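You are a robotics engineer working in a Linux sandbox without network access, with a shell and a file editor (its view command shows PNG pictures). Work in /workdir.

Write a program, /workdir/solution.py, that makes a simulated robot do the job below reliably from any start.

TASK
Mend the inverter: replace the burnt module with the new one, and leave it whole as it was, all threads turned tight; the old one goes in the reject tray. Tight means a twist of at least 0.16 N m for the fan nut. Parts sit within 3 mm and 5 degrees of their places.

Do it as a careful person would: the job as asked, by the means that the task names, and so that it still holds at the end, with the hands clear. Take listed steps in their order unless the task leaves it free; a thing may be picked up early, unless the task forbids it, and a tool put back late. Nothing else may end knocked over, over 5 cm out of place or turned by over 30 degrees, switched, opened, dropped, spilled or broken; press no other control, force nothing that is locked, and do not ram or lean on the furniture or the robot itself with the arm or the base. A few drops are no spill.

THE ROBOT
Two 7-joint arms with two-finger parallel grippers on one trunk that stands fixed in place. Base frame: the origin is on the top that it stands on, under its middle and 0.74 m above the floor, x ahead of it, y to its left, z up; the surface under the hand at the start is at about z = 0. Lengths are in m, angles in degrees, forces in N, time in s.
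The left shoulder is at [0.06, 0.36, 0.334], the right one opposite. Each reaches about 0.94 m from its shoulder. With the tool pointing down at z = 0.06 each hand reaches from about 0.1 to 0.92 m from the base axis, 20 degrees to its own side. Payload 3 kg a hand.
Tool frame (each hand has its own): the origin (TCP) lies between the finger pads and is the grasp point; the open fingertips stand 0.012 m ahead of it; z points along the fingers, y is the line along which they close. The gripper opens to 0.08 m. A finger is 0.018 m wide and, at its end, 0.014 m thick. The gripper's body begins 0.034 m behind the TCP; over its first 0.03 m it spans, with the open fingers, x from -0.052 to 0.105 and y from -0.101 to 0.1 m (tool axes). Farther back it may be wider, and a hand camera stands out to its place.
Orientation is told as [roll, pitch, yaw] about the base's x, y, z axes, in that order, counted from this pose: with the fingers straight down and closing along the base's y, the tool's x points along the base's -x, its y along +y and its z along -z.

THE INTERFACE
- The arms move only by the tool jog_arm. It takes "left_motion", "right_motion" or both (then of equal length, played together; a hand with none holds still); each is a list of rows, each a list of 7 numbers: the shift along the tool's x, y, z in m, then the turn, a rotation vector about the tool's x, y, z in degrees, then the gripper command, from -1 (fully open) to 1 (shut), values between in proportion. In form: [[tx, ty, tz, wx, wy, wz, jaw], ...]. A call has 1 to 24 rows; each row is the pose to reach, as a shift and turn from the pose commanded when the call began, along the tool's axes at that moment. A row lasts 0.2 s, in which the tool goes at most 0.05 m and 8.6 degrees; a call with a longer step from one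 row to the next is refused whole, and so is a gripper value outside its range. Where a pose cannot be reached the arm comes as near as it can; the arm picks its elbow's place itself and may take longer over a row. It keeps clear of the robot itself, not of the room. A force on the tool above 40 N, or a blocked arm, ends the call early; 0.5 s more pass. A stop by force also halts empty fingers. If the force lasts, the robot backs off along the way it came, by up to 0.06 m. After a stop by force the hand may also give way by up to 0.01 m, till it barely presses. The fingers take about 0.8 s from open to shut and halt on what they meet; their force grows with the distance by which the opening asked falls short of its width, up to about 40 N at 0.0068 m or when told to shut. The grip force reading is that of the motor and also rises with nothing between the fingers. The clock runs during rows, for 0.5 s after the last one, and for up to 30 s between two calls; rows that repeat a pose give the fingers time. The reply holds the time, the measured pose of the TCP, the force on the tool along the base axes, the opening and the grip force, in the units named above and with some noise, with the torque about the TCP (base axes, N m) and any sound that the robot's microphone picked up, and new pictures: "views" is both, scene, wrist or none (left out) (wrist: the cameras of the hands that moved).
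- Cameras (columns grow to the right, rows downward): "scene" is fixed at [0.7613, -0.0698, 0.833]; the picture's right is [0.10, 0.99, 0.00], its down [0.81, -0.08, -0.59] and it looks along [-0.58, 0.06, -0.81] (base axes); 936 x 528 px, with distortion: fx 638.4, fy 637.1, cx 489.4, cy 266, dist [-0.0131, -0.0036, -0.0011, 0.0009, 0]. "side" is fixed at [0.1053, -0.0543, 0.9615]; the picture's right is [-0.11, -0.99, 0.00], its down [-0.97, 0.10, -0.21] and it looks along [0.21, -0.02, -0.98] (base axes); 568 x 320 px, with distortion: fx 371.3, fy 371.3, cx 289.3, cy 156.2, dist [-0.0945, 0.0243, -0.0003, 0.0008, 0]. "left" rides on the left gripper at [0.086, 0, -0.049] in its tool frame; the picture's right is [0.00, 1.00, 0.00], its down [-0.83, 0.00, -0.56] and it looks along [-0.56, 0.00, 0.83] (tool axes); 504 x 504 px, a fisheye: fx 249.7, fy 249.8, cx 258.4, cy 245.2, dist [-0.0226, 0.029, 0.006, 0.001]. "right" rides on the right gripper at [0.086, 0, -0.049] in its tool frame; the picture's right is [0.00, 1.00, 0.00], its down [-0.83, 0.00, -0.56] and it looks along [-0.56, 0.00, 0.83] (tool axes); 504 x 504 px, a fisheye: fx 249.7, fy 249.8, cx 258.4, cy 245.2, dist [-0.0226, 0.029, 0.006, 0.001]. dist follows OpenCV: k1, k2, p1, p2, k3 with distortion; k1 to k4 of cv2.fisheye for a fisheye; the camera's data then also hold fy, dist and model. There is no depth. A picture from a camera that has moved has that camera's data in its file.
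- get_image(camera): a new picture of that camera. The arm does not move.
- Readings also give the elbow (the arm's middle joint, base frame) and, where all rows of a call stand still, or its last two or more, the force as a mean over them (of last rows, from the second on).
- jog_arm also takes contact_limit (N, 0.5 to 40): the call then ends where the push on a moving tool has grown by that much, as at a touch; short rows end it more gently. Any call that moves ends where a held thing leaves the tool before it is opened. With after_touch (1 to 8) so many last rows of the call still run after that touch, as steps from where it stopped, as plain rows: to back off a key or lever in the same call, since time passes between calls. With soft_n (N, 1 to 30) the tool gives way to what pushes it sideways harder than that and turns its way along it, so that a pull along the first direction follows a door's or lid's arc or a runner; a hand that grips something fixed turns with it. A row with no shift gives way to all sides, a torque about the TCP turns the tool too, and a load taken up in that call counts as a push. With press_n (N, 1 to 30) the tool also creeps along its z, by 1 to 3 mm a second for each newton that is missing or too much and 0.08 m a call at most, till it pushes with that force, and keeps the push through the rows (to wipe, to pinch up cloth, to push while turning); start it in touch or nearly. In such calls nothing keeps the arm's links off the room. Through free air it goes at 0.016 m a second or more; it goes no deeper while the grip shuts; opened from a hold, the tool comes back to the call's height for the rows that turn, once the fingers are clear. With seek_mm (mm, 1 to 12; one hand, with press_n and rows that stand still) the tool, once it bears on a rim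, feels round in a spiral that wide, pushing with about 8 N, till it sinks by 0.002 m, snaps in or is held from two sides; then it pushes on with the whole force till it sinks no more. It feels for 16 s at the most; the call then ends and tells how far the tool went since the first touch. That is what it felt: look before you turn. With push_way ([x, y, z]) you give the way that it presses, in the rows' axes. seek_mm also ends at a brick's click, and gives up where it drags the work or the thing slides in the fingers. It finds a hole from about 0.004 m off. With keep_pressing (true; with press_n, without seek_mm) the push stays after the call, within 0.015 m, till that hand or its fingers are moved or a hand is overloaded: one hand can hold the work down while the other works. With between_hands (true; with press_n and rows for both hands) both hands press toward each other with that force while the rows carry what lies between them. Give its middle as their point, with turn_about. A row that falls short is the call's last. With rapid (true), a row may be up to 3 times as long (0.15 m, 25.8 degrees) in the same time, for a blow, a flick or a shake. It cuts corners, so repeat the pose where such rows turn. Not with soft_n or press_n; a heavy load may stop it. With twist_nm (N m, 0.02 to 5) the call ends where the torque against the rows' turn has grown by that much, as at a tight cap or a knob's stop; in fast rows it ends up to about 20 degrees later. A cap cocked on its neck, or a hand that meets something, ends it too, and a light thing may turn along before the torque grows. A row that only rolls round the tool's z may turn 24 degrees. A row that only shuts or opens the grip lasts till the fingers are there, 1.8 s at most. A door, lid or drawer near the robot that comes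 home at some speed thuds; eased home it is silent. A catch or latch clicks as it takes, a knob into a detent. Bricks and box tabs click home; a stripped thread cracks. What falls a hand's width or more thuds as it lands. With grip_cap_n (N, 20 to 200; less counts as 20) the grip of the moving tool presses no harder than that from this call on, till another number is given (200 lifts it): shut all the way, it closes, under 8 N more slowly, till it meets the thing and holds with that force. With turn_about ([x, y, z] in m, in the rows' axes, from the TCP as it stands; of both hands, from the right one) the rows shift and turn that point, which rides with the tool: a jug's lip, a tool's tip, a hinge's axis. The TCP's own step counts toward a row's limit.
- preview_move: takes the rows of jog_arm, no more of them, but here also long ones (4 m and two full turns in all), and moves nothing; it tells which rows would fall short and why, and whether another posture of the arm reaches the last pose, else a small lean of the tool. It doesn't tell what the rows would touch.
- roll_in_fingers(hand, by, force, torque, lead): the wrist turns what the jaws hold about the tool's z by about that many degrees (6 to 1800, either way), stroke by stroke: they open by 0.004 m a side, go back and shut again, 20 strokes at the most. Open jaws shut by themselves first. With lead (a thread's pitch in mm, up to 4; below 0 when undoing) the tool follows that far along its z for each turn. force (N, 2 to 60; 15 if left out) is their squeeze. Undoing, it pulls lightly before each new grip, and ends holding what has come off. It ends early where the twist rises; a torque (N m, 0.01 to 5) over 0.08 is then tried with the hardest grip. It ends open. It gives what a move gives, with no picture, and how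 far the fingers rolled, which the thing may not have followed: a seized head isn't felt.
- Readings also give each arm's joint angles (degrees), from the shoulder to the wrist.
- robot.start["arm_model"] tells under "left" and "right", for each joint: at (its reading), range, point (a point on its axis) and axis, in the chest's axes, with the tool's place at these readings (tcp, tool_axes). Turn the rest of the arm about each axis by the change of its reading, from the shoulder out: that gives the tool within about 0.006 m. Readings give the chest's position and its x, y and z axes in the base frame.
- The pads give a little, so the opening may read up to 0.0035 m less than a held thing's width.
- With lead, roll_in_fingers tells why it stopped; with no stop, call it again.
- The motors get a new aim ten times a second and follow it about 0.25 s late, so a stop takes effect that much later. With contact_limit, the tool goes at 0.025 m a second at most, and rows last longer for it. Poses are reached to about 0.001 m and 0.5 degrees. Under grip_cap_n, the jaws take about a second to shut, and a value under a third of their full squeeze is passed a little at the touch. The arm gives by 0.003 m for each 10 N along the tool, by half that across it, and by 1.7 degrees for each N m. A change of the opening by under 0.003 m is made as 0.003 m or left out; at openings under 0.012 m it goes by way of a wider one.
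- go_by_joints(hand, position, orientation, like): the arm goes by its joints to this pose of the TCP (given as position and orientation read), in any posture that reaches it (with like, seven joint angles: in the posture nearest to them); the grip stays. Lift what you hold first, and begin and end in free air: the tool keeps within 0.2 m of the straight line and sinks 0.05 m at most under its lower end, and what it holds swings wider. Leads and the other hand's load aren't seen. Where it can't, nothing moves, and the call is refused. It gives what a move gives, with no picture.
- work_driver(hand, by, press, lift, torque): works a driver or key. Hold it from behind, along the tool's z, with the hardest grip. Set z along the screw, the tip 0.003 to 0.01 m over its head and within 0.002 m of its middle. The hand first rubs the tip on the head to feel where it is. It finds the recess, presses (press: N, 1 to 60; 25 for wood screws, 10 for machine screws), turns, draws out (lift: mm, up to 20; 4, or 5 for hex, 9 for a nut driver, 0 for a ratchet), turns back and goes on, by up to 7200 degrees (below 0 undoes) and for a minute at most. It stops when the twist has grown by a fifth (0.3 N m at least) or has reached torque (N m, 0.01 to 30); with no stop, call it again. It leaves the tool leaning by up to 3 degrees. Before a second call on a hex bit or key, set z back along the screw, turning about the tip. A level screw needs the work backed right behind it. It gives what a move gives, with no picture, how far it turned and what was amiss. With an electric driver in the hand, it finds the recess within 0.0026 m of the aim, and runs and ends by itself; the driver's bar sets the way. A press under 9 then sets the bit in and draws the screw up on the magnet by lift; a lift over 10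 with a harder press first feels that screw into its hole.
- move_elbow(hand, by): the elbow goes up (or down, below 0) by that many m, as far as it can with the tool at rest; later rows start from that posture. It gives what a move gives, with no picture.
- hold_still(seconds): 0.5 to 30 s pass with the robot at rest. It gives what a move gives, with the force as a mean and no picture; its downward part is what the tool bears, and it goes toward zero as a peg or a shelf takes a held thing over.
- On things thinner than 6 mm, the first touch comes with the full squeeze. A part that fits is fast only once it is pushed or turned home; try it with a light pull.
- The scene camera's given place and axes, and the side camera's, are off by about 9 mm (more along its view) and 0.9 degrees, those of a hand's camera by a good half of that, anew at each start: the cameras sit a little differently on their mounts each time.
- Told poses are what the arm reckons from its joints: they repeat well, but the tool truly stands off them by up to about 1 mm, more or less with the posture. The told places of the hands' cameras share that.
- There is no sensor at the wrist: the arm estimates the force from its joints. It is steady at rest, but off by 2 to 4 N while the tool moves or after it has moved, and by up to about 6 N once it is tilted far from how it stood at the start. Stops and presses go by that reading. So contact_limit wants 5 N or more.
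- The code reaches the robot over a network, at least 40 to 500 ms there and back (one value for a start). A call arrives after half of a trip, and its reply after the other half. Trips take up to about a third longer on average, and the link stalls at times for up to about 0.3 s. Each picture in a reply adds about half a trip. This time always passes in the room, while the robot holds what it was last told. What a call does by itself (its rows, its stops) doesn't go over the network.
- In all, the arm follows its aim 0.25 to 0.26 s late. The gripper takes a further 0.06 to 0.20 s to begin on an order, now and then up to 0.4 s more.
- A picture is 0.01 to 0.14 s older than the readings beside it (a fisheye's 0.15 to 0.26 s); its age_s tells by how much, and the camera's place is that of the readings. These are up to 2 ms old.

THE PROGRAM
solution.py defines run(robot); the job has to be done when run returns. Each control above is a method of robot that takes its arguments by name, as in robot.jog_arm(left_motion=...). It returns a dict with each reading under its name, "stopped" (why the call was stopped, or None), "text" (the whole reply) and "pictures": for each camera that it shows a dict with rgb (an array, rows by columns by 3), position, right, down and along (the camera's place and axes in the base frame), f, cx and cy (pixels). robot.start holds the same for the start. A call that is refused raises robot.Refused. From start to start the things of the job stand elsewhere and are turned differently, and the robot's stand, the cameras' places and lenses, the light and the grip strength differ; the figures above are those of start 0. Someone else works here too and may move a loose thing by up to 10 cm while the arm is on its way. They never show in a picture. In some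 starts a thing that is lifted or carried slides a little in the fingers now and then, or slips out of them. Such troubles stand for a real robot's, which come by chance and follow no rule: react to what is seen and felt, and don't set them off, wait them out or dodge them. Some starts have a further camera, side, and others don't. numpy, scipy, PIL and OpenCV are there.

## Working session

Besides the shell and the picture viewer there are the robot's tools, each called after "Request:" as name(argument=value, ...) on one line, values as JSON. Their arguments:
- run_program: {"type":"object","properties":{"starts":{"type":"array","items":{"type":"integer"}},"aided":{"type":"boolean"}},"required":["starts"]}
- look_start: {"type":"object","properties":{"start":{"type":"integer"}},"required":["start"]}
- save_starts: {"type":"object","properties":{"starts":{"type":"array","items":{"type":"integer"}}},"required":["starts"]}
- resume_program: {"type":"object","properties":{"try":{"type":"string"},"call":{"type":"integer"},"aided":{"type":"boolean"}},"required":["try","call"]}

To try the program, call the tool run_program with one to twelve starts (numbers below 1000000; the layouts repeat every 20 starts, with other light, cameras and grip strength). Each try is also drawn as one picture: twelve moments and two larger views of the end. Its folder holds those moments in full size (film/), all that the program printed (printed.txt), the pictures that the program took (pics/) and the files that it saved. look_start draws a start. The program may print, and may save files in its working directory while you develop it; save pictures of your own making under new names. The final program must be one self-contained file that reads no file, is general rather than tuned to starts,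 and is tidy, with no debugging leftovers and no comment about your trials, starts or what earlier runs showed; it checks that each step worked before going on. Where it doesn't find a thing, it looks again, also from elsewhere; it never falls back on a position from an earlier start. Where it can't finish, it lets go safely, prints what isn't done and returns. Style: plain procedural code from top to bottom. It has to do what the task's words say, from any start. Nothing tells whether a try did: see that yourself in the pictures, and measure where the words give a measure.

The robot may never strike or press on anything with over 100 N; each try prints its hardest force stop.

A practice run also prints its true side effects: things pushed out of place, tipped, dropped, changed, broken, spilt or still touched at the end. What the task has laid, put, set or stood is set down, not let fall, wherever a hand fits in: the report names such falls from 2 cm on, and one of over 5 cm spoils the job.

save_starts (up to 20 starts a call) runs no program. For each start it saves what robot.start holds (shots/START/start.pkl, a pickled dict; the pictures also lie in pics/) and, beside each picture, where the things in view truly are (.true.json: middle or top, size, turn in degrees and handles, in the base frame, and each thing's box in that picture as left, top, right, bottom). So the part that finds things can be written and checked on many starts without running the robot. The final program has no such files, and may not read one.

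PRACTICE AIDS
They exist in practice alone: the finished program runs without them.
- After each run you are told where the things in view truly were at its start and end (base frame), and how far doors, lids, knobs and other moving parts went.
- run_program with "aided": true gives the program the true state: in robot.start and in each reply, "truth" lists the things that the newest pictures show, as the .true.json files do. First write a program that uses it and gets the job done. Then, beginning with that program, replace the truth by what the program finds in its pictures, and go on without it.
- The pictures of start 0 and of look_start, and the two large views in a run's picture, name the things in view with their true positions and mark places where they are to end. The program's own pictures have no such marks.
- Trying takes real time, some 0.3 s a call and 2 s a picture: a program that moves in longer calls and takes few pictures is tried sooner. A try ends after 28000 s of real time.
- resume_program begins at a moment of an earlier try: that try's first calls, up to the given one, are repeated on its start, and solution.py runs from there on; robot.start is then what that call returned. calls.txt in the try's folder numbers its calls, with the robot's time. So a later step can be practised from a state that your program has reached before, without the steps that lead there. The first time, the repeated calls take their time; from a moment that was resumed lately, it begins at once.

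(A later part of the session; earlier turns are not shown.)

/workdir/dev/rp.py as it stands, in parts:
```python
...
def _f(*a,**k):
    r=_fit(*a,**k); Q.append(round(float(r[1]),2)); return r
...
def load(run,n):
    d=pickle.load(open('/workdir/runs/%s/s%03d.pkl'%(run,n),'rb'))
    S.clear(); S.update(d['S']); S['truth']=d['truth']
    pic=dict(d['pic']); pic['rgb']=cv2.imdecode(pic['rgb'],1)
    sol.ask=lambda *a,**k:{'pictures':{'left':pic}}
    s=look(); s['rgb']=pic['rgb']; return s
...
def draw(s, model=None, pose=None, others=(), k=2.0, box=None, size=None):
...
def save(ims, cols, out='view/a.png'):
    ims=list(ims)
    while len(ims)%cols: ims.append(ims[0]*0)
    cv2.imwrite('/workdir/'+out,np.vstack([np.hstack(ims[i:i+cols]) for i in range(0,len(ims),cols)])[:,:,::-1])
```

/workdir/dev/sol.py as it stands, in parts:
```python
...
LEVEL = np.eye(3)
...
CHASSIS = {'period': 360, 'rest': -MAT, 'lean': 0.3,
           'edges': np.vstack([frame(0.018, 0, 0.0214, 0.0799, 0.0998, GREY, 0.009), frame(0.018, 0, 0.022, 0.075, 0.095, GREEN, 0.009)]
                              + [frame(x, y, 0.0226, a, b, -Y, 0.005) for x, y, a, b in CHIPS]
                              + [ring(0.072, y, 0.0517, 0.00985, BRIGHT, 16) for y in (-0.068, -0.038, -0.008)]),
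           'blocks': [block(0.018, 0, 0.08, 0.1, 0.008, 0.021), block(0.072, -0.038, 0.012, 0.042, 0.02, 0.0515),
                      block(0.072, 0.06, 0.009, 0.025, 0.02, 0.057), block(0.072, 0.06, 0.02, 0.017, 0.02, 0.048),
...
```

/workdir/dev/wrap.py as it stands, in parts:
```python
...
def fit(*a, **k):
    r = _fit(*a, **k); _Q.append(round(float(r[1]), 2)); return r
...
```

Request:
run_program(starts=[3,4,5,6,7,8,12,13,14,15,18,19], aided=true)

```text
start 3: the program ran to its end; ended at 330 s after 171 calls; force stops 0; side effects: none; picture: runs/024_start3/film.png
truly, at the start (base frame, m): finned heat sink middle [0.304, 0.045, 0.06], turned -90.0 degrees; fan bracket middle [0.304, 0.045, 0.084], turned -90.0 degrees; new module middle [0.192, -0.002, 0.018], turned -178.0 degrees; fan nut middle [0.304, 0.107, 0.085], turned -90.0 degrees; fan nut middle [0.304, -0.017, 0.085], turned -90.0 degrees; burnt module middle [0.304, 0.045, 0.035], turned -90.0 degrees; reject tray top [0.287, -0.27, 0.012], turned -90.0 degrees; inverter leaflet middle [0.623, -0.05, 0.133], turned -91.0 degrees; reject tray middle [0.287, -0.27, 0.023], turned -90.0 degrees; circuit board middle [0.925, 0.372, 0.118], turned 179.0 degrees; inverter chassis middle [0.322, 0.045, 0.047], turned -90.0 degrees
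truly, at the end (base frame, m): finned heat sink middle [0.304, 0.045, 0.06], turned -90.0 degrees; fan bracket middle [0.301, 0.022, 0.091], turned -91.0 degrees; new module middle [0.287, -0.075, 0.026], turned 150.0 degrees; fan nut middle [0.21, 0.077, 0.015], turned -69.0 degrees; fan nut middle [0.26, -0.024, 0.029], turned -10.0 degrees; burnt module middle [0.304, 0.045, 0.035], turned -90.0 degrees; reject tray top [0.287, -0.27, 0.012], turned -90.0 degrees; inverter chassis middle [0.322, 0.045, 0.047], turned -90.0 degrees; repair kit board middle [0.327, 0.045, 0.006], turned -90.0 degrees; reject tray middle [0.287, -0.27, 0.023], turned -90.0 degrees; inverter leaflet middle [0.623, -0.05, 0.133], turned -91.0 degrees

start 4: the program crashed; ended at 27 s after 12 calls; force stops 0; side effects: none; picture: runs/024_start4/film.png
truly, at the start (base frame, m): finned heat sink middle [0.304, 0.045, 0.06], turned -90.0 degrees; fan bracket middle [0.304, 0.045, 0.084], turned -90.0 degrees; new module middle [0.184, -0.022, 0.018], turned -138.0 degrees; fan nut middle [0.304, 0.107, 0.085], turned -90.0 degrees; fan nut middle [0.304, -0.017, 0.085], turned -90.0 degrees; burnt module middle [0.304, 0.045, 0.035], turned -90.0 degrees; reject tray top [0.287, -0.27, 0.012], turned -90.0 degrees; inverter leaflet middle [0.612, -0.067, 0.133], turned -89.0 degrees; inverter chassis middle [0.322, 0.045, 0.047], turned -90.0 degrees; reject tray middle [0.287, -0.27, 0.023], turned -90.0 degrees; repair kit board middle [0.327, 0.045, 0.006], turned -90.0 degrees
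truly, at the end (base frame, m): finned heat sink middle [0.304, 0.045, 0.06], turned -90.0 degrees; fan bracket middle [0.304, 0.045, 0.084], turned -90.0 degrees; new module middle [0.184, -0.022, 0.018], turned -138.0 degrees; fan nut middle [0.304, 0.107, 0.085], turned -90.0 degrees; fan nut middle [0.304, -0.017, 0.085], turned -90.0 degrees; burnt module middle [0.304, 0.045, 0.035], turned -90.0 degrees; reject tray top [0.287, -0.27, 0.012], turned -90.0 degrees; inverter chassis middle [0.322, 0.045, 0.047], turned -90.0 degrees; repair kit board middle [0.327, 0.045, 0.006], turned -90.0 degrees; reject tray middle [0.287, -0.27, 0.023], turned -90.0 degrees; inverter leaflet middle [0.612, -0.067, 0.133], turned -89.0 degrees
Traceback (most recent call last):
  File "solution.py", line 1075, in run
    survey()
    ~~~~~~^^
  File "solution.py", line 1040, in g
    r = fn(*a, **k)
  File "solution.py", line 565, in survey
    find('chassis', shot)
    ~~~~^^^^^^^^^^^^^^^^^
  File "solution.py", line 498, in find
    raise Trouble(f'the {name} is nowhere to be seen')
<run_path>.Trouble: the chassis is nowhere to be seen

start 5: the program ran to its end; ended at 91 s after 49 calls; force stops 0; side effects: md fan is still touched; picture: runs/024_start5/film.png
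truly, at the start (base frame, m): finned heat sink middle [0.354, -0.005, 0.06], turned -90.0 degrees; fan bracket middle [0.354, -0.005, 0.084], turned -90.0 degrees; new module middle [0.237, -0.041, 0.018], turned 45.0 degrees; fan nut middle [0.354, 0.057, 0.085], turned -90.0 degrees; fan nut middle [0.354, -0.067, 0.085], turned -90.0 degrees; burnt module middle [0.354, -0.005, 0.035], turned -90.0 degrees; reject tray top [0.337, -0.32, 0.012], turned -90.0 degrees; inverter leaflet middle [0.674, -0.034, 0.133], turned -88.0 degrees; reject tray middle [0.337, -0.32, 0.023], turned -90.0 degrees; inverter chassis middle [0.372, -0.005, 0.047], turned -90.0 degrees; repair kit board middle [0.377, -0.005, 0.006], turned -90.0 degrees
truly, at the end (base frame, m): finned heat sink middle [0.352, -0.005, 0.068], turned -90.0 degrees; fan bracket middle [0.353, -0.004, 0.092], turned -90.0 degrees; new module middle [0.354, -0.064, 0.11], turned -57.0 degrees; fan nut middle [0.353, 0.058, 0.093], turned -90.0 degrees; fan nut middle [0.353, -0.066, 0.093], turned -90.0 degrees; burnt module middle [0.352, -0.005, 0.043], turned -90.0 degrees; reject tray top [0.337, -0.32, 0.012], turned -90.0 degrees; inverter chassis middle [0.37, -0.005, 0.054], turned -90.0 degrees; repair kit board middle [0.377, -0.005, 0.006], turned -90.0 degrees; inverter leaflet middle [0.674, -0.034, 0.133], turned -88.0 degrees; reject tray middle [0.337, -0.32, 0.023], turned -90.0 degrees

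start 6: the program ran to its end; ended at 103 s after 57 calls; force stops 0; side effects: none; picture: runs/024_start6/film.png
truly, at the start (base frame, m): finned heat sink middle [0.254, 0.045, 0.06], turned -90.0 degrees; fan bracket middle [0.254, 0.045, 0.084], turned -90.0 degrees; new module middle [0.149, -0.119, 0.02], turned 126.0 degrees; fan nut middle [0.254, 0.107, 0.085], turned -90.0 degrees; fan nut middle [0.254, -0.017, 0.085], turned -90.0 degrees; burnt module middle [0.254, 0.045, 0.035], turned -90.0 degrees; reject tray top [0.237, -0.27, 0.012], turned -90.0 degrees; inverter leaflet middle [0.562, -0.017, 0.133], turned -94.0 degrees; inverter chassis middle [0.272, 0.045, 0.047], turned -90.0 degrees; repair kit board middle [0.277, 0.045, 0.006], turned -90.0 degrees
truly, at the end (base frame, m): finned heat sink middle [0.299, 0.062, 0.06], turned -90.0 degrees; fan bracket middle [0.3, 0.062, 0.084], turned -90.0 degrees; new module middle [0.303, 0.0, 0.102], turned 113.0 degrees; fan nut middle [0.3, 0.124, 0.085], turned -90.0 degrees; fan nut middle [0.301, 0.0, 0.085], turned -90.0 degrees; burnt module middle [0.3, 0.062, 0.035], turned -90.0 degrees; reject tray top [0.237, -0.27, 0.012], turned -90.0 degrees; inverter chassis middle [0.318, 0.062, 0.047], turned -90.0 degrees; repair kit board middle [0.277, 0.045, 0.006], turned -90.0 degrees; inverter leaflet middle [0.562, -0.017, 0.133], turned -94.0 degrees; reject tray middle [0.237, -0.27, 0.023], turned -90.0 degrees

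start 7: the program ran to its end; ended at 276 s after 160 calls; force stops 0; side effects: none; picture: runs/024_start7/film.png
truly, at the start (base frame, m): finned heat sink middle [0.354, -0.005, 0.06], turned -90.0 degrees; fan bracket middle [0.354, -0.005, 0.084], turned -90.0 degrees; new module middle [0.212, -0.17, 0.015], turned 11.0 degrees; fan nut middle [0.354, 0.057, 0.085], turned -90.0 degrees; fan nut middle [0.354, -0.067, 0.085], turned -90.0 degrees; burnt module middle [0.354, -0.005, 0.035], turned -90.0 degrees; reject tray top [0.337, -0.32, 0.012], turned -90.0 degrees; inverter leaflet middle [0.667, 0.051, 0.133], turned -89.0 degrees; inverter chassis middle [0.372, -0.005, 0.047], turned -90.0 degrees; repair kit board middle [0.377, -0.005, 0.006], turned -90.0 degrees; reject tray middle [0.337, -0.32, 0.023], turned -90.0 degrees
truly, at the end (base frame, m): finned heat sink middle [0.354, -0.005, 0.06], turned -90.0 degrees; fan bracket middle [0.354, -0.005, 0.084], turned -90.0 degrees; new module middle [0.268, -0.164, 0.022], turned -166.0 degrees; fan nut middle [0.354, 0.057, 0.09], turned -6.0 degrees; fan nut middle [0.409, -0.242, 0.015], turned -36.0 degrees; burnt module middle [0.354, -0.005, 0.035], turned -90.0 degrees; reject tray top [0.337, -0.32, 0.012], turned -90.0 degrees; inverter chassis middle [0.372, -0.005, 0.047], turned -90.0 degrees; repair kit board middle [0.377, -0.005, 0.006], turned -90.0 degrees; inverter leaflet middle [0.667, 0.051, 0.133], turned -89.0 degrees; reject tray middle [0.337, -0.32, 0.023], turned -90.0 degrees

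start 8: the program ran to its end; ended at 87 s after 50 calls; force stops 0; side effects: md fan is still touched; picture: runs/024_start8/film.png
truly, at the start (base frame, m): finned heat sink middle [0.254, 0.045, 0.06], turned -90.0 degrees; fan bracket middle [0.254, 0.045, 0.084], turned -90.0 degrees; new module middle [0.154, -0.058, 0.018], turned 178.0 degrees; fan nut middle [0.254, 0.107, 0.085], turned -90.0 degrees; fan nut middle [0.254, -0.017, 0.085], turned -90.0 degrees; burnt module middle [0.254, 0.045, 0.035], turned -90.0 degrees; reject tray top [0.237, -0.27, 0.012], turned -90.0 degrees; inverter leaflet middle [0.554, 0.031, 0.133], turned -94.0 degrees; circuit board middle [0.875, 0.372, 0.118], turned 179.0 degrees; reject tray middle [0.237, -0.27, 0.023], turned -90.0 degrees
truly, at the end (base frame, m): finned heat sink middle [0.252, 0.046, 0.06], turned -90.0 degrees; fan bracket middle [0.253, 0.047, 0.084], turned -90.0 degrees; new module middle [0.252, -0.016, 0.102], turned 112.0 degrees; fan nut middle [0.252, 0.108, 0.085], turned -90.0 degrees; fan nut middle [0.252, -0.016, 0.085], turned -90.0 degrees; burnt module middle [0.252, 0.046, 0.035], turned -90.0 degrees; reject tray top [0.237, -0.27, 0.012], turned -90.0 degrees; inverter chassis middle [0.27, 0.046, 0.047], turned -90.0 degrees; repair kit board middle [0.277, 0.045, 0.006], turned -90.0 degrees; inverter leaflet middle [0.554, 0.031, 0.133], turned -94.0 degrees; reject tray middle [0.237, -0.27, 0.023], turned -90.0 degrees

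start 12: the program ran to its end; ended at 57 s after 37 calls; force stops 0; side effects: md module is still touched; picture: runs/024_start12/film.png
truly, at the start (base frame, m): finned heat sink middle [0.354, 0.045, 0.06], turned -90.0 degrees; fan bracket middle [0.354, 0.045, 0.084], turned -90.0 degrees; new module middle [0.222, -0.141, 0.017], turned 123.0 degrees; fan nut middle [0.354, 0.107, 0.085], turned -90.0 degrees; fan nut middle [0.354, -0.017, 0.085], turned -90.0 degrees; burnt module middle [0.354, 0.045, 0.035], turned -90.0 degrees; reject tray top [0.337, -0.27, 0.012], turned -90.0 degrees; inverter leaflet middle [0.652, -0.021, 0.133], turned -89.0 degrees; inverter chassis middle [0.372, 0.045, 0.047], turned -90.0 degrees; reject tray middle [0.337, -0.27, 0.023], turned -90.0 degrees; repair kit board middle [0.377, 0.045, 0.006], turned -90.0 degrees
truly, at the end (base frame, m): finned heat sink middle [0.354, 0.045, 0.06], turned -90.0 degrees; fan bracket middle [0.354, 0.045, 0.084], turned -90.0 degrees; new module middle [0.299, -0.137, 0.171], turned 60.0 degrees; fan nut middle [0.354, 0.107, 0.085], turned -90.0 degrees; fan nut middle [0.354, -0.017, 0.085], turned -90.0 degrees; burnt module middle [0.354, 0.045, 0.035], turned -90.0 degrees; reject tray top [0.337, -0.27, 0.012], turned -90.0 degrees; reject tray middle [0.337, -0.27, 0.023], turned -90.0 degrees; inverter chassis middle [0.372, 0.045, 0.047], turned -90.0 degrees; repair kit board middle [0.377, 0.045, 0.006], turned -90.0 degrees; inverter leaflet middle [0.652, -0.021, 0.133], turned -89.0 degrees

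start 13: the program ran to its end; ended at 350 s after 184 calls; force stops 0; side effects: none; picture: runs/024_start13/film.png
truly, at the start (base frame, m): finned heat sink middle [0.354, 0.045, 0.06], turned -90.0 degrees; fan bracket middle [0.354, 0.045, 0.084], turned -90.0 degrees; new module middle [0.244, -0.077, 0.018], turned 70.0 degrees; fan nut middle [0.354, 0.107, 0.085], turned -90.0 degrees; fan nut middle [0.354, -0.017, 0.085], turned -90.0 degrees; burnt module middle [0.354, 0.045, 0.035], turned -90.0 degrees; reject tray top [0.337, -0.27, 0.012], turned -90.0 degrees; inverter leaflet middle [0.677, -0.054, 0.133], turned -87.0 degrees; reject tray middle [0.337, -0.27, 0.023], turned -90.0 degrees; inverter chassis middle [0.372, 0.045, 0.047], turned -90.0 degrees; repair kit board middle [0.377, 0.045, 0.006], turned -90.0 degrees
truly, at the end (base frame, m): finned heat sink middle [0.353, 0.044, 0.06], turned -90.0 degrees; fan bracket middle [0.347, 0.019, 0.091], turned -90.0 degrees; new module middle [0.395, -0.109, 0.018], turned 112.0 degrees; fan nut middle [0.348, 0.089, 0.085], turned 164.0 degrees; fan nut middle [0.307, -0.044, 0.029], turned -70.0 degrees; burnt module middle [0.353, 0.044, 0.035], turned -90.0 degrees; reject tray top [0.337, -0.27, 0.012], turned -90.0 degrees; inverter chassis middle [0.371, 0.044, 0.047], turned -90.0 degrees; repair kit board middle [0.377, 0.045, 0.006], turned -90.0 degrees; reject tray middle [0.337, -0.27, 0.023], turned -90.0 degrees; inverter leaflet middle [0.677, -0.054, 0.133], turned -87.0 degrees

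start 14: the program ran to its end; ended at 272 s after 153 calls; force stops 0; side effects: none; picture: runs/024_start14/film.png
truly, at the start (base frame, m): finned heat sink middle [0.304, -0.005, 0.06], turned -90.0 degrees; fan bracket middle [0.304, -0.005, 0.084], turned -90.0 degrees; new module middle [0.167, -0.113, 0.016], turned 130.0 degrees; fan nut middle [0.304, 0.057, 0.085], turned -90.0 degrees; fan nut middle [0.304, -0.067, 0.085], turned -90.0 degrees; burnt module middle [0.304, -0.005, 0.035], turned -90.0 degrees; reject tray top [0.287, -0.32, 0.012], turned -90.0 degrees; inverter leaflet middle [0.623, 0.044, 0.133], turned -93.0 degrees; reject tray middle [0.287, -0.32, 0.023], turned -90.0 degrees; inverter chassis middle [0.322, -0.005, 0.047], turned -90.0 degrees; repair kit board middle [0.327, -0.005, 0.006], turned -90.0 degrees
truly, at the end (base frame, m): finned heat sink middle [0.303, -0.005, 0.06], turned -90.0 degrees; fan bracket middle [0.344, -0.009, 0.069], turned -87.0 degrees; new module middle [0.094, -0.062, 0.01], turned 120.0 degrees; fan nut middle [0.325, 0.128, 0.015], turned 90.0 degrees; fan nut middle [0.294, -0.154, 0.019], turned -142.0 degrees; reject tray top [0.287, -0.32, 0.012], turned -90.0 degrees; inverter chassis middle [0.322, -0.005, 0.047], turned -90.0 degrees; repair kit board middle [0.327, -0.005, 0.006], turned -90.0 degrees; inverter leaflet middle [0.623, 0.044, 0.133], turned -93.0 degrees; reject tray middle [0.287, -0.32, 0.023], turned -90.0 degrees

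start 15: the program ran to its end; ended at 64 s after 32 calls; force stops 0; side effects: md module is still touched; picture: runs/024_start15/film.png
truly, at the start (base frame, m): finned heat sink middle [0.304, 0.045, 0.06], turned -90.0 degrees; fan bracket middle [0.304, 0.045, 0.084], turned -90.0 degrees; new module middle [0.183, -0.107, 0.018], turned -13.0 degrees; fan nut middle [0.304, 0.107, 0.085], turned -90.0 degrees; fan nut middle [0.304, -0.017, 0.085], turned -90.0 degrees; burnt module middle [0.304, 0.045, 0.035], turned -90.0 degrees; reject tray top [0.287, -0.27, 0.012], turned -90.0 degrees; inverter leaflet middle [0.62, 0.13, 0.133], turned -87.0 degrees; reject tray middle [0.287, -0.27, 0.023], turned -90.0 degrees; inverter chassis middle [0.322, 0.045, 0.047], turned -90.0 degrees; repair kit board middle [0.327, 0.045, 0.006], turned -90.0 degrees
truly, at the end (base frame, m): finned heat sink middle [0.304, 0.045, 0.06], turned -90.0 degrees; fan bracket middle [0.304, 0.045, 0.084], turned -90.0 degrees; new module middle [0.32, -0.109, 0.156], turned -111.0 degrees; fan nut middle [0.304, 0.107, 0.085], turned -90.0 degrees; fan nut middle [0.304, -0.017, 0.085], turned -90.0 degrees; burnt module middle [0.304, 0.045, 0.035], turned -90.0 degrees; reject tray top [0.287, -0.27, 0.012], turned -90.0 degrees; reject tray middle [0.287, -0.27, 0.023], turned -90.0 degrees; inverter chassis middle [0.322, 0.045, 0.047], turned -90.0 degrees; repair kit board middle [0.327, 0.045, 0.006], turned -90.0 degrees; inverter leaflet middle [0.62, 0.13, 0.133], turned -87.0 degrees

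start 18: the program ran to its end; ended at 78 s after 53 calls; force stops 0; side effects: md fan is still touched; picture: runs/024_start18/film.png
truly, at the start (base frame, m): finned heat sink middle [0.304, -0.005, 0.06], turned -90.0 degrees; fan bracket middle [0.304, -0.005, 0.084], turned -90.0 degrees; new module middle [0.161, -0.208, 0.015], turned 167.0 degrees; fan nut middle [0.304, 0.057, 0.085], turned -90.0 degrees; fan nut middle [0.304, -0.067, 0.085], turned -90.0 degrees; burnt module middle [0.304, -0.005, 0.035], turned -90.0 degrees; reject tray top [0.287, -0.32, 0.012], turned -90.0 degrees; inverter leaflet middle [0.618, -0.054, 0.133], turned -87.0 degrees; reject tray middle [0.287, -0.32, 0.023], turned -90.0 degrees; inverter chassis middle [0.322, -0.005, 0.047], turned -90.0 degrees; repair kit board middle [0.327, -0.005, 0.006], turned -90.0 degrees
truly, at the end (base frame, m): finned heat sink middle [0.301, -0.005, 0.06], turned -90.0 degrees; fan bracket middle [0.302, -0.004, 0.084], turned -90.0 degrees; new module middle [0.33, -0.163, 0.018], turned 13.0 degrees; fan nut middle [0.301, 0.057, 0.085], turned -90.0 degrees; fan nut middle [0.301, -0.067, 0.085], turned -90.0 degrees; burnt module middle [0.301, -0.005, 0.035], turned -90.0 degrees; reject tray top [0.287, -0.32, 0.012], turned -90.0 degrees; inverter chassis middle [0.319, -0.005, 0.047], turned -90.0 degrees; repair kit board middle [0.327, -0.005, 0.006], turned -90.0 degrees; inverter leaflet middle [0.618, -0.054, 0.133], turned -87.0 degrees; reject tray middle [0.287, -0.32, 0.023], turned -90.0 degrees

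start 19: the program ran to its end; ended at 87 s after 43 calls; force stops 0; side effects: md fan is still touched; picture: runs/024_start19/film.png
truly, at the start (base frame, m): finned heat sink middle [0.254, -0.005, 0.06], turned -90.0 degrees; fan bracket middle [0.254, -0.005, 0.084], turned -90.0 degrees; new module middle [0.132, -0.163, 0.018], turned 36.0 degrees; fan nut middle [0.254, 0.057, 0.085], turned -90.0 degrees; fan nut middle [0.254, -0.067, 0.085], turned -90.0 degrees; burnt module middle [0.254, -0.005, 0.035], turned -90.0 degrees; reject tray top [0.237, -0.32, 0.012], turned -90.0 degrees; inverter leaflet middle [0.561, -0.086, 0.133], turned -86.0 degrees; reject tray middle [0.237, -0.32, 0.023], turned -90.0 degrees; inverter chassis middle [0.272, -0.005, 0.047], turned -90.0 degrees
truly, at the end (base frame, m): finned heat sink middle [0.251, -0.004, 0.06], turned -90.0 degrees; fan bracket middle [0.252, -0.004, 0.084], turned -90.0 degrees; new module middle [0.296, -0.14, 0.018], turned 145.0 degrees; fan nut middle [0.251, 0.058, 0.085], turned -90.0 degrees; fan nut middle [0.251, -0.066, 0.085], turned -90.0 degrees; burnt module middle [0.251, -0.004, 0.035], turned -90.0 degrees; reject tray top [0.237, -0.32, 0.012], turned -90.0 degrees; inverter chassis middle [0.269, -0.004, 0.047], turned -90.0 degrees; repair kit board middle [0.277, -0.005, 0.006], turned -90.0 degrees; inverter leaflet middle [0.561, -0.086, 0.133], turned -86.0 degrees; reject tray middle [0.237, -0.32, 0.023], turned -90.0 degrees
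```

```bash
cd /workdir && cut -c1-200 runs/024_start4/log.txt | grep -v "^[0-9]" | head -12; for st in 3 5 6 7 8 12 13 14 15 18 19; do echo "== $st"; grep "^DATA\|^!!" runs/024_start$st/log.txt | awk '/^DATA/{if (n++%3) next} 1' | cut -c1-170; done; cat > /tmp/a.py <<'EOF'
import sys; sys.path.insert(0,'/workdir/dev')
from rp import *
ims=[]
for n in (1,3,5):
    s=load('024_start4',n); P=(np.array([.304,.045,0]),LEVEL)
    p,q=_f(s,CHASSIS,P,np.array([.005,.005,.005,.3,.3,5]),[]) if 0 else sol.fit(s,CHASSIS,P,np.array([.005,.005,.005,.3,.3,5]),[],.009); print(p[0],q)
    ims.append(draw(s,CHASSIS,p,k=2.6,size=170))
save(ims,3)
EOF
python3 /tmp/a.py
```

```text
>> survey []
  shot 1
  see chassis 0.4 False [0.51, 0.5, 0.5, 0.5]   3.0s
  shot 2
  see chassis 0.4 False [0.52, 0.49, 0.49, 0.48]   3.0s
  shot 3
  see chassis 0.4 False [0.51, 0.49, 0.49, 0.49]   2.9s
  shot 4
  see chassis 0.4 False [0.52, 0.5, 0.5, 0.44]   2.1s
  shot 5
  see chassis 0.4 False [0.48, 0.48, 0.48, 0.48]   3.0s
!! survey the chassis is nowhere to be seen
== 3
DATA new module 8 [0.319, -0.1053, 0.1612] [([0.287, -0.075, 0.026], 150.0, 18)]
DATA left nut 13 [0.3053, 0.1072, 0.1391] [([0.21, 0.077, 0.015], -69.0, 180), ([0.304, -0.017, 0.085], -90.0, 0)]
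DATA right nut 18 [0.2593, -0.0241, 0.1809] [([0.21, 0.077, 0.015], -69.0, 180), ([0.26, -0.024, 0.029], -10.0, 0)]
DATA fan bracket 23 [0.302, 0.0201, 0.1406] [([0.301, 0.022, 0.091], -91.0, 5)]
== 5
!! the hand fell short of its goal
!! the left nut is not seen on the chassis
!! the right nut is not seen on the chassis
!! the hand met something on its way
== 6
!! the hand fell short of its goal
!! the left nut is not seen on the chassis
!! the right nut is not seen on the chassis
DATA fan bracket 12 [0.3026, 0.0625, 0.1398] [([0.3, 0.062, 0.084], -90.0, 0)]
== 7
DATA new module 8 [0.3068, -0.171, 0.1608] [([0.268, -0.164, 0.022], -166.0, 8)]
DATA left nut 13 [0.3547, 0.0577, 0.1716] [([0.354, 0.057, 0.09], -6.0, 0), ([0.354, -0.067, 0.085], -90.0, 0)]
DATA right nut 18 [0.404, -0.1098, 0.1808] [([0.354, 0.057, 0.09], -6.0, 0), ([0.409, -0.242, 0.015], -36.0, 0)]
!! the fan bracket is not seen on the chassis
== 8
!! the hand fell short of its goal
!! the left nut is not seen on the chassis
!! the right nut is not seen on the chassis
!! the hand met something on its way
== 12
!! the hand fell short of its goal
!! it found no way there; nothing moved
!! it found no way there; nothing moved
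!! it found no way there; nothing moved
== 13
DATA new module 8 [0.409, -0.1452, 0.161] [([0.395, -0.109, 0.018], 112.0, 0)]
DATA left nut 13 [0.355, 0.1065, 0.1144] [([0.354, 0.107, 0.09], 165.0, 0), ([0.354, -0.017, 0.085], -90.0, 0)]
DATA right nut 18 [0.3064, -0.0444, 0.181] [([0.353, 0.106, 0.09], 165.0, 0), ([0.307, -0.044, 0.029], -70.0, 0)]
DATA fan bracket 23 [0.3468, 0.0183, 0.1402] [([0.347, 0.019, 0.091], -90.0, 5)]
== 14
!! choose_grasp there is no room to take the new module
!! there is no room to take the new module
DATA left nut 10 [0.3035, 0.0581, 0.1379] [([0.325, 0.128, 0.015], 90.0, 0), ([0.304, -0.067, 0.085], -90.0, 0)]
DATA right nut 15 [0.3388, -0.0799, 0.1797] [([0.325, 0.128, 0.015], 90.0, 0), ([0.294, -0.154, 0.019], -142.0, 90)]
DATA fan bracket 20 [0.3051, -0.0032, 0.1402] [([0.344, -0.009, 0.069], -87.0, 53)]
== 15
!! the hand fell short of its goal
!! the hand fell short of its goal
!! the hand fell short of its goal
!! the hand fell short of its goal
== 18
!! the hand fell short of its goal
!! the left nut is not seen on the chassis
!! the right nut is not seen on the chassis
!! the hand met something on its way
== 19
!! the hand fell short of its goal
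!! the left nut is not seen on the chassis
!! the right nut is not seen on the chassis
!! the hand met something on its way
[0.30332872 0.04929975 0.0131132 ] 0.9121951219512195
[0.30462973 0.03404811 0.01274863] 0.4021164021164021
[0.30834704 0.0456816  0.01354918] 0.9162303664921466
```

View /workdir/view/a.png

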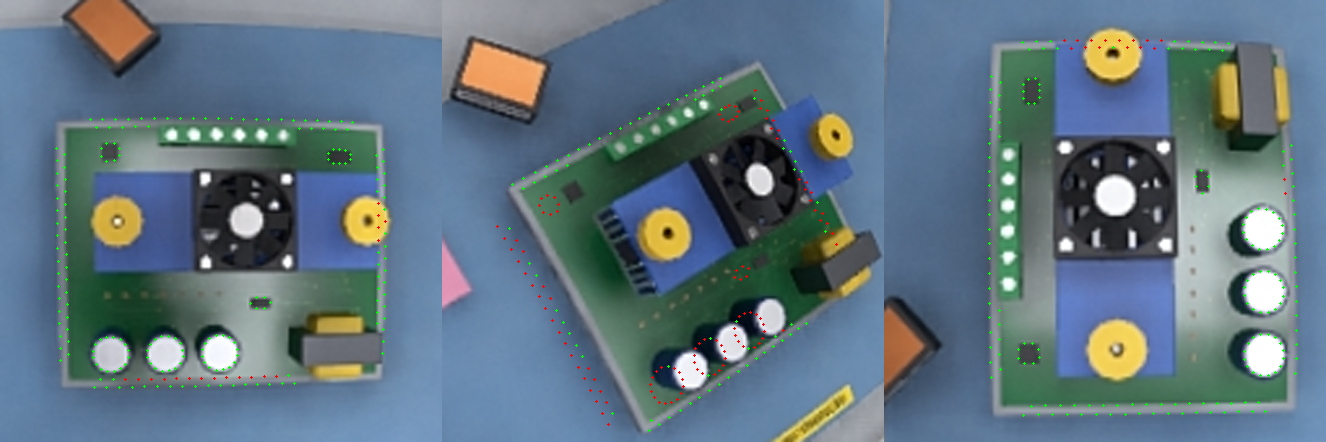

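```bash
cd /workdir && cat > /tmp/a.py <<'EOF'
import sys; sys.path.insert(0,'/workdir/dev')
from rp import *
ims=[]
for st,n0,p,size in ((3,13,[.21,.077,.015],56),(14,15,[.294,-.154,.019],56),(3,8,[.287,-.075,.026],112),(7,8,[.268,-.164,.022],112),(14,20,[.344,-.009,.069],280),(13,23,[.347,.019,.091],280)):
    for n in (n0,n0+1,n0+2):
        s=load('024_start%d'%st,n); ims.append(draw(s,None,(np.array(p),LEVEL),k=224/size if size<280 else .8,size=size))
save(ims,6)
EOF
python3 /tmp/a.py
```

```text
(no output)
```

View /workdir/view/a.png

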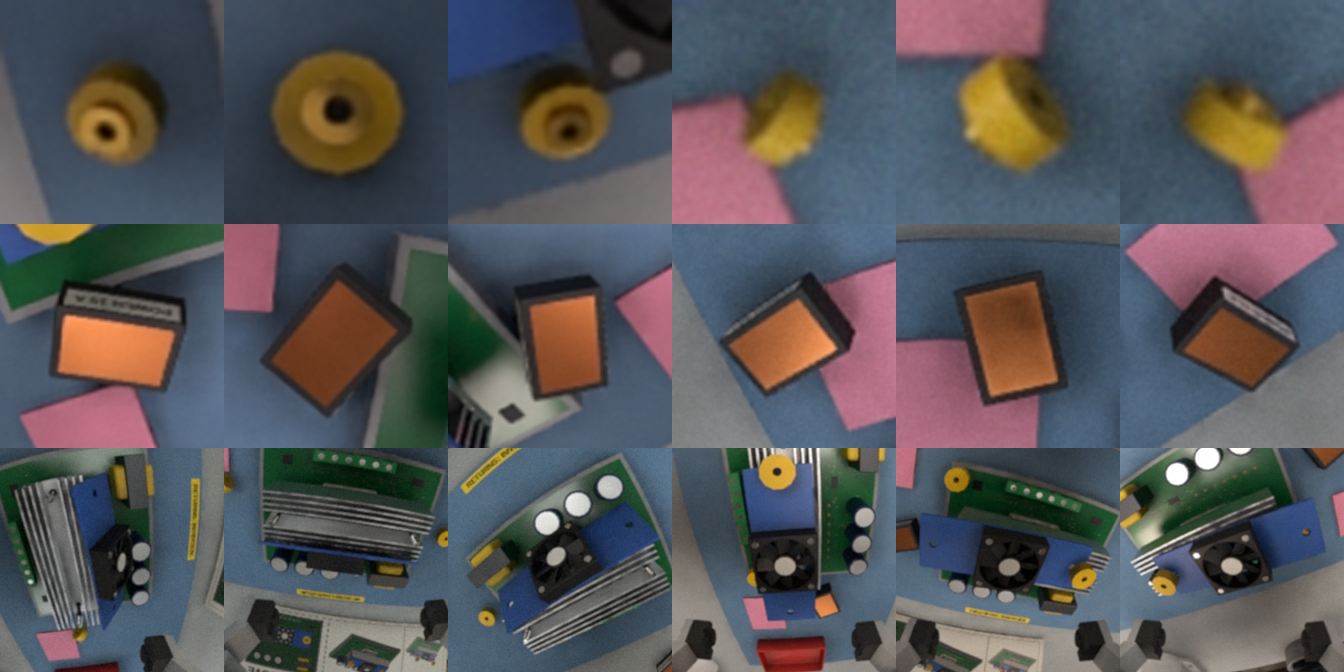

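```bash
cd /workdir && grep -n -m1 -B16 "!! choose_grasp" runs/023_start0/log.txt | cut -c1-260; for st in 0 2 9 10 16; do awk '/>> start_nut/{f=1;k=0} />> line_up/{f=0} f && /see (left|right) nut/{k++; if(k==2) print}' runs/023_start$st/log.txt | sed 's/.*True \[\([0-9.]*\),[^]]*\]/q\1/' | cut -c1-90 | head -4; done
```

```text
742-476 t821 jog n1 [304.3, 107.5, 93.3] [0.0, 0.3, 128.9] F[1.6, -0.6, 1.6] T-0.06 w33.9 0.0 [22,0,23,165,0,14,-185] 
743-477 t824 jog n12 [304.0, 107.8, 92.8] [-0.1, -0.1, 49.3] F[-0.1, -0.3, 0.8] T-0.02 w33.9 0.1 [24,0,22,165,-1,15,96] 
744-478 t826 jog n1 [303.4, 108.0, 92.5] [-0.1, 0.1, 48.8] F[-2.2, 0.5, 2.0] T-0.02 w23.4 31.5 [24,0,22,165,0,15,95] 
745-479 t829 jog n12 [302.7, 108.2, 91.9] [0.0, 0.3, 128.5] F[-4.0, -1.3, 0.9] T0.02 w23.2 31.2 [21,0,25,165,0,14,-185] 
746->> holds_on []
747-480 t830 jog n1 [303.1, 108.4, 92.1] [0.0, 0.3, 128.7] F[1.1, -2.3, -10.3] T-0.04 w23.2 30.9 [21,0,24,165,-1,14,-185] 
748-481 t831 jog n1 [303.2, 108.4, 91.9] [0.0, 0.2, 128.8] F[-3.1, 2.0, 0.4] T-0.05 w23.2 31.3 [21,0,24,165,-1,14,-185] 
749-<< holds_on True
750-482 t833 jog n1 [303.2, 108.4, 91.9] [0.0, 0.2, 128.9] F[1.1, -0.3, 0.1] T0.02 w37.1 0.0 [21,0,24,165,-1,14,-185] 
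751-483 t835 jog n4 [303.6, 107.3, 113.0] [0.0, 0.2, 128.8] F[0.7, 0.9, -0.4] T-0.17 w37.1 0.0 [23,-5,25,165,6,19,-189] 
752-484 t836 jog n3 [303.6, 107.5, 139.5] [0.0, 0.3, 128.9] F[-0.1, 0.0, 0.3] T0.06 w37.1 0.1 [25,-11,24,165,10,25,-192] 
753->> run_down ['right nut']
754->> start_nut ['right nut']
755->> choose_grasp ['right nut']
756-  preview ['left hand would fall short: row 10, 11, 12, 13 (row 10: joint 7 at its end (1 is at the shoulder); short by 0.003 m and 73.0 degrees; another posture of the arm reaches the last pose)']
757-  preview ['left hand would fall short: row 10, 11, 12, 13, 14, 15 (row 10: joint 7 at its end (1 is at the shoulder); short by 0.003 m and 81.0 degrees; another posture of the arm reaches the last pose)']
758:!! choose_grasp there is no room to take the right nut
q0.84 [209.2, 50.1, 15.0] y90.0 t0.1 err [0.2, 0.1, 0.0] yaw 23.0 tilt 0 0.0s
q0.84 [209.5, 49.3, 15.0] y90.0 t0.1 err [0.5, 0.3, 0.0] yaw 22.0 tilt 0 0.0s
q0.79 [209.6, 50.0, 15.3] y90.0 t0.0 err [0.6, -0.0, 0.3] yaw 22.0 tilt 0 0.0s
q0.84 [209.0, 50.4, 15.0] y90.0 t0.2 err [0.0, 0.4, 0.0] yaw 22.0 tilt 0 0.0s
q1.0 [150.9, -168.0, 15.4] y0.0 t0.1 err [-0.1, 0.0, 0.4] yaw -57.0 tilt 0 0.0s
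q1.0 [149.5, -169.8, 15.6] y0.0 t0.2 err [-0.5, 0.2, 0.6] yaw -59.0 tilt 0 0.0s
q1.0 [149.6, -166.4, 15.2] y0.0 t0.0 err [-0.4, 0.6, 0.2] yaw -60.0 tilt 0 0.0s
q1.0 [150.0, -166.9, 15.3] y0.0 t0.1 err [0.0, 0.1, 0.3] yaw -62.0 tilt 0 0.0s
q0.84 [210.2, 40.2, 15.1] y90.0 t0.1 err [1.2, 0.2, 0.1] yaw -23.0 tilt 0 0.0s
q0.84 [208.6, 40.0, 15.1] y90.0 t0.2 err [0.6, -0.0, 0.1] yaw -23.0 tilt 0 0.0s
q0.79 [209.3, 39.8, 15.2] y90.0 t0.1 err [1.3, -0.2, 0.2] yaw -23.0 tilt 0 0.0s
q0.81 [208.8, 39.3, 15.1] y90.0 t0.2 err [0.8, 0.3, 0.1] yaw -23.0 tilt 0 0.0s
q1.0 [160.0, -79.5, 15.2] y0.0 t0.1 err [2.0, -0.5, 0.2] yaw -52.0 tilt 0 0.0s
q1.0 [149.7, -140.5, 15.3] y0.0 t0.1 err [1.7, -0.5, 0.3] yaw -50.0 tilt 0 0.0s
q1.0 [149.8, -140.0, 15.2] y-0.0 t0.0 err [1.8, 0.0, 0.2] yaw -50.0 tilt 0 0.0s
q0.98 [258.9, -10.7, 15.2] y90.0 t0.1 err [-0.1, 0.3, 0.2] yaw 23.0 tilt 0 0.0s
q0.95 [259.2, -9.8, 15.3] y90.0 t0.1 err [0.2, 0.2, 0.3] yaw 23.0 tilt 0 0.0s
q0.98 [258.9, -9.7, 15.0] y90.0 t0.1 err [-0.1, 0.3, 0.0] yaw 22.0 tilt 0 0.0s
q1.0 [257.9, -9.7, 15.4] y90.0 t0.0 err [-0.1, 0.3, 0.4] yaw 22.0 tilt 0 0.0s
```

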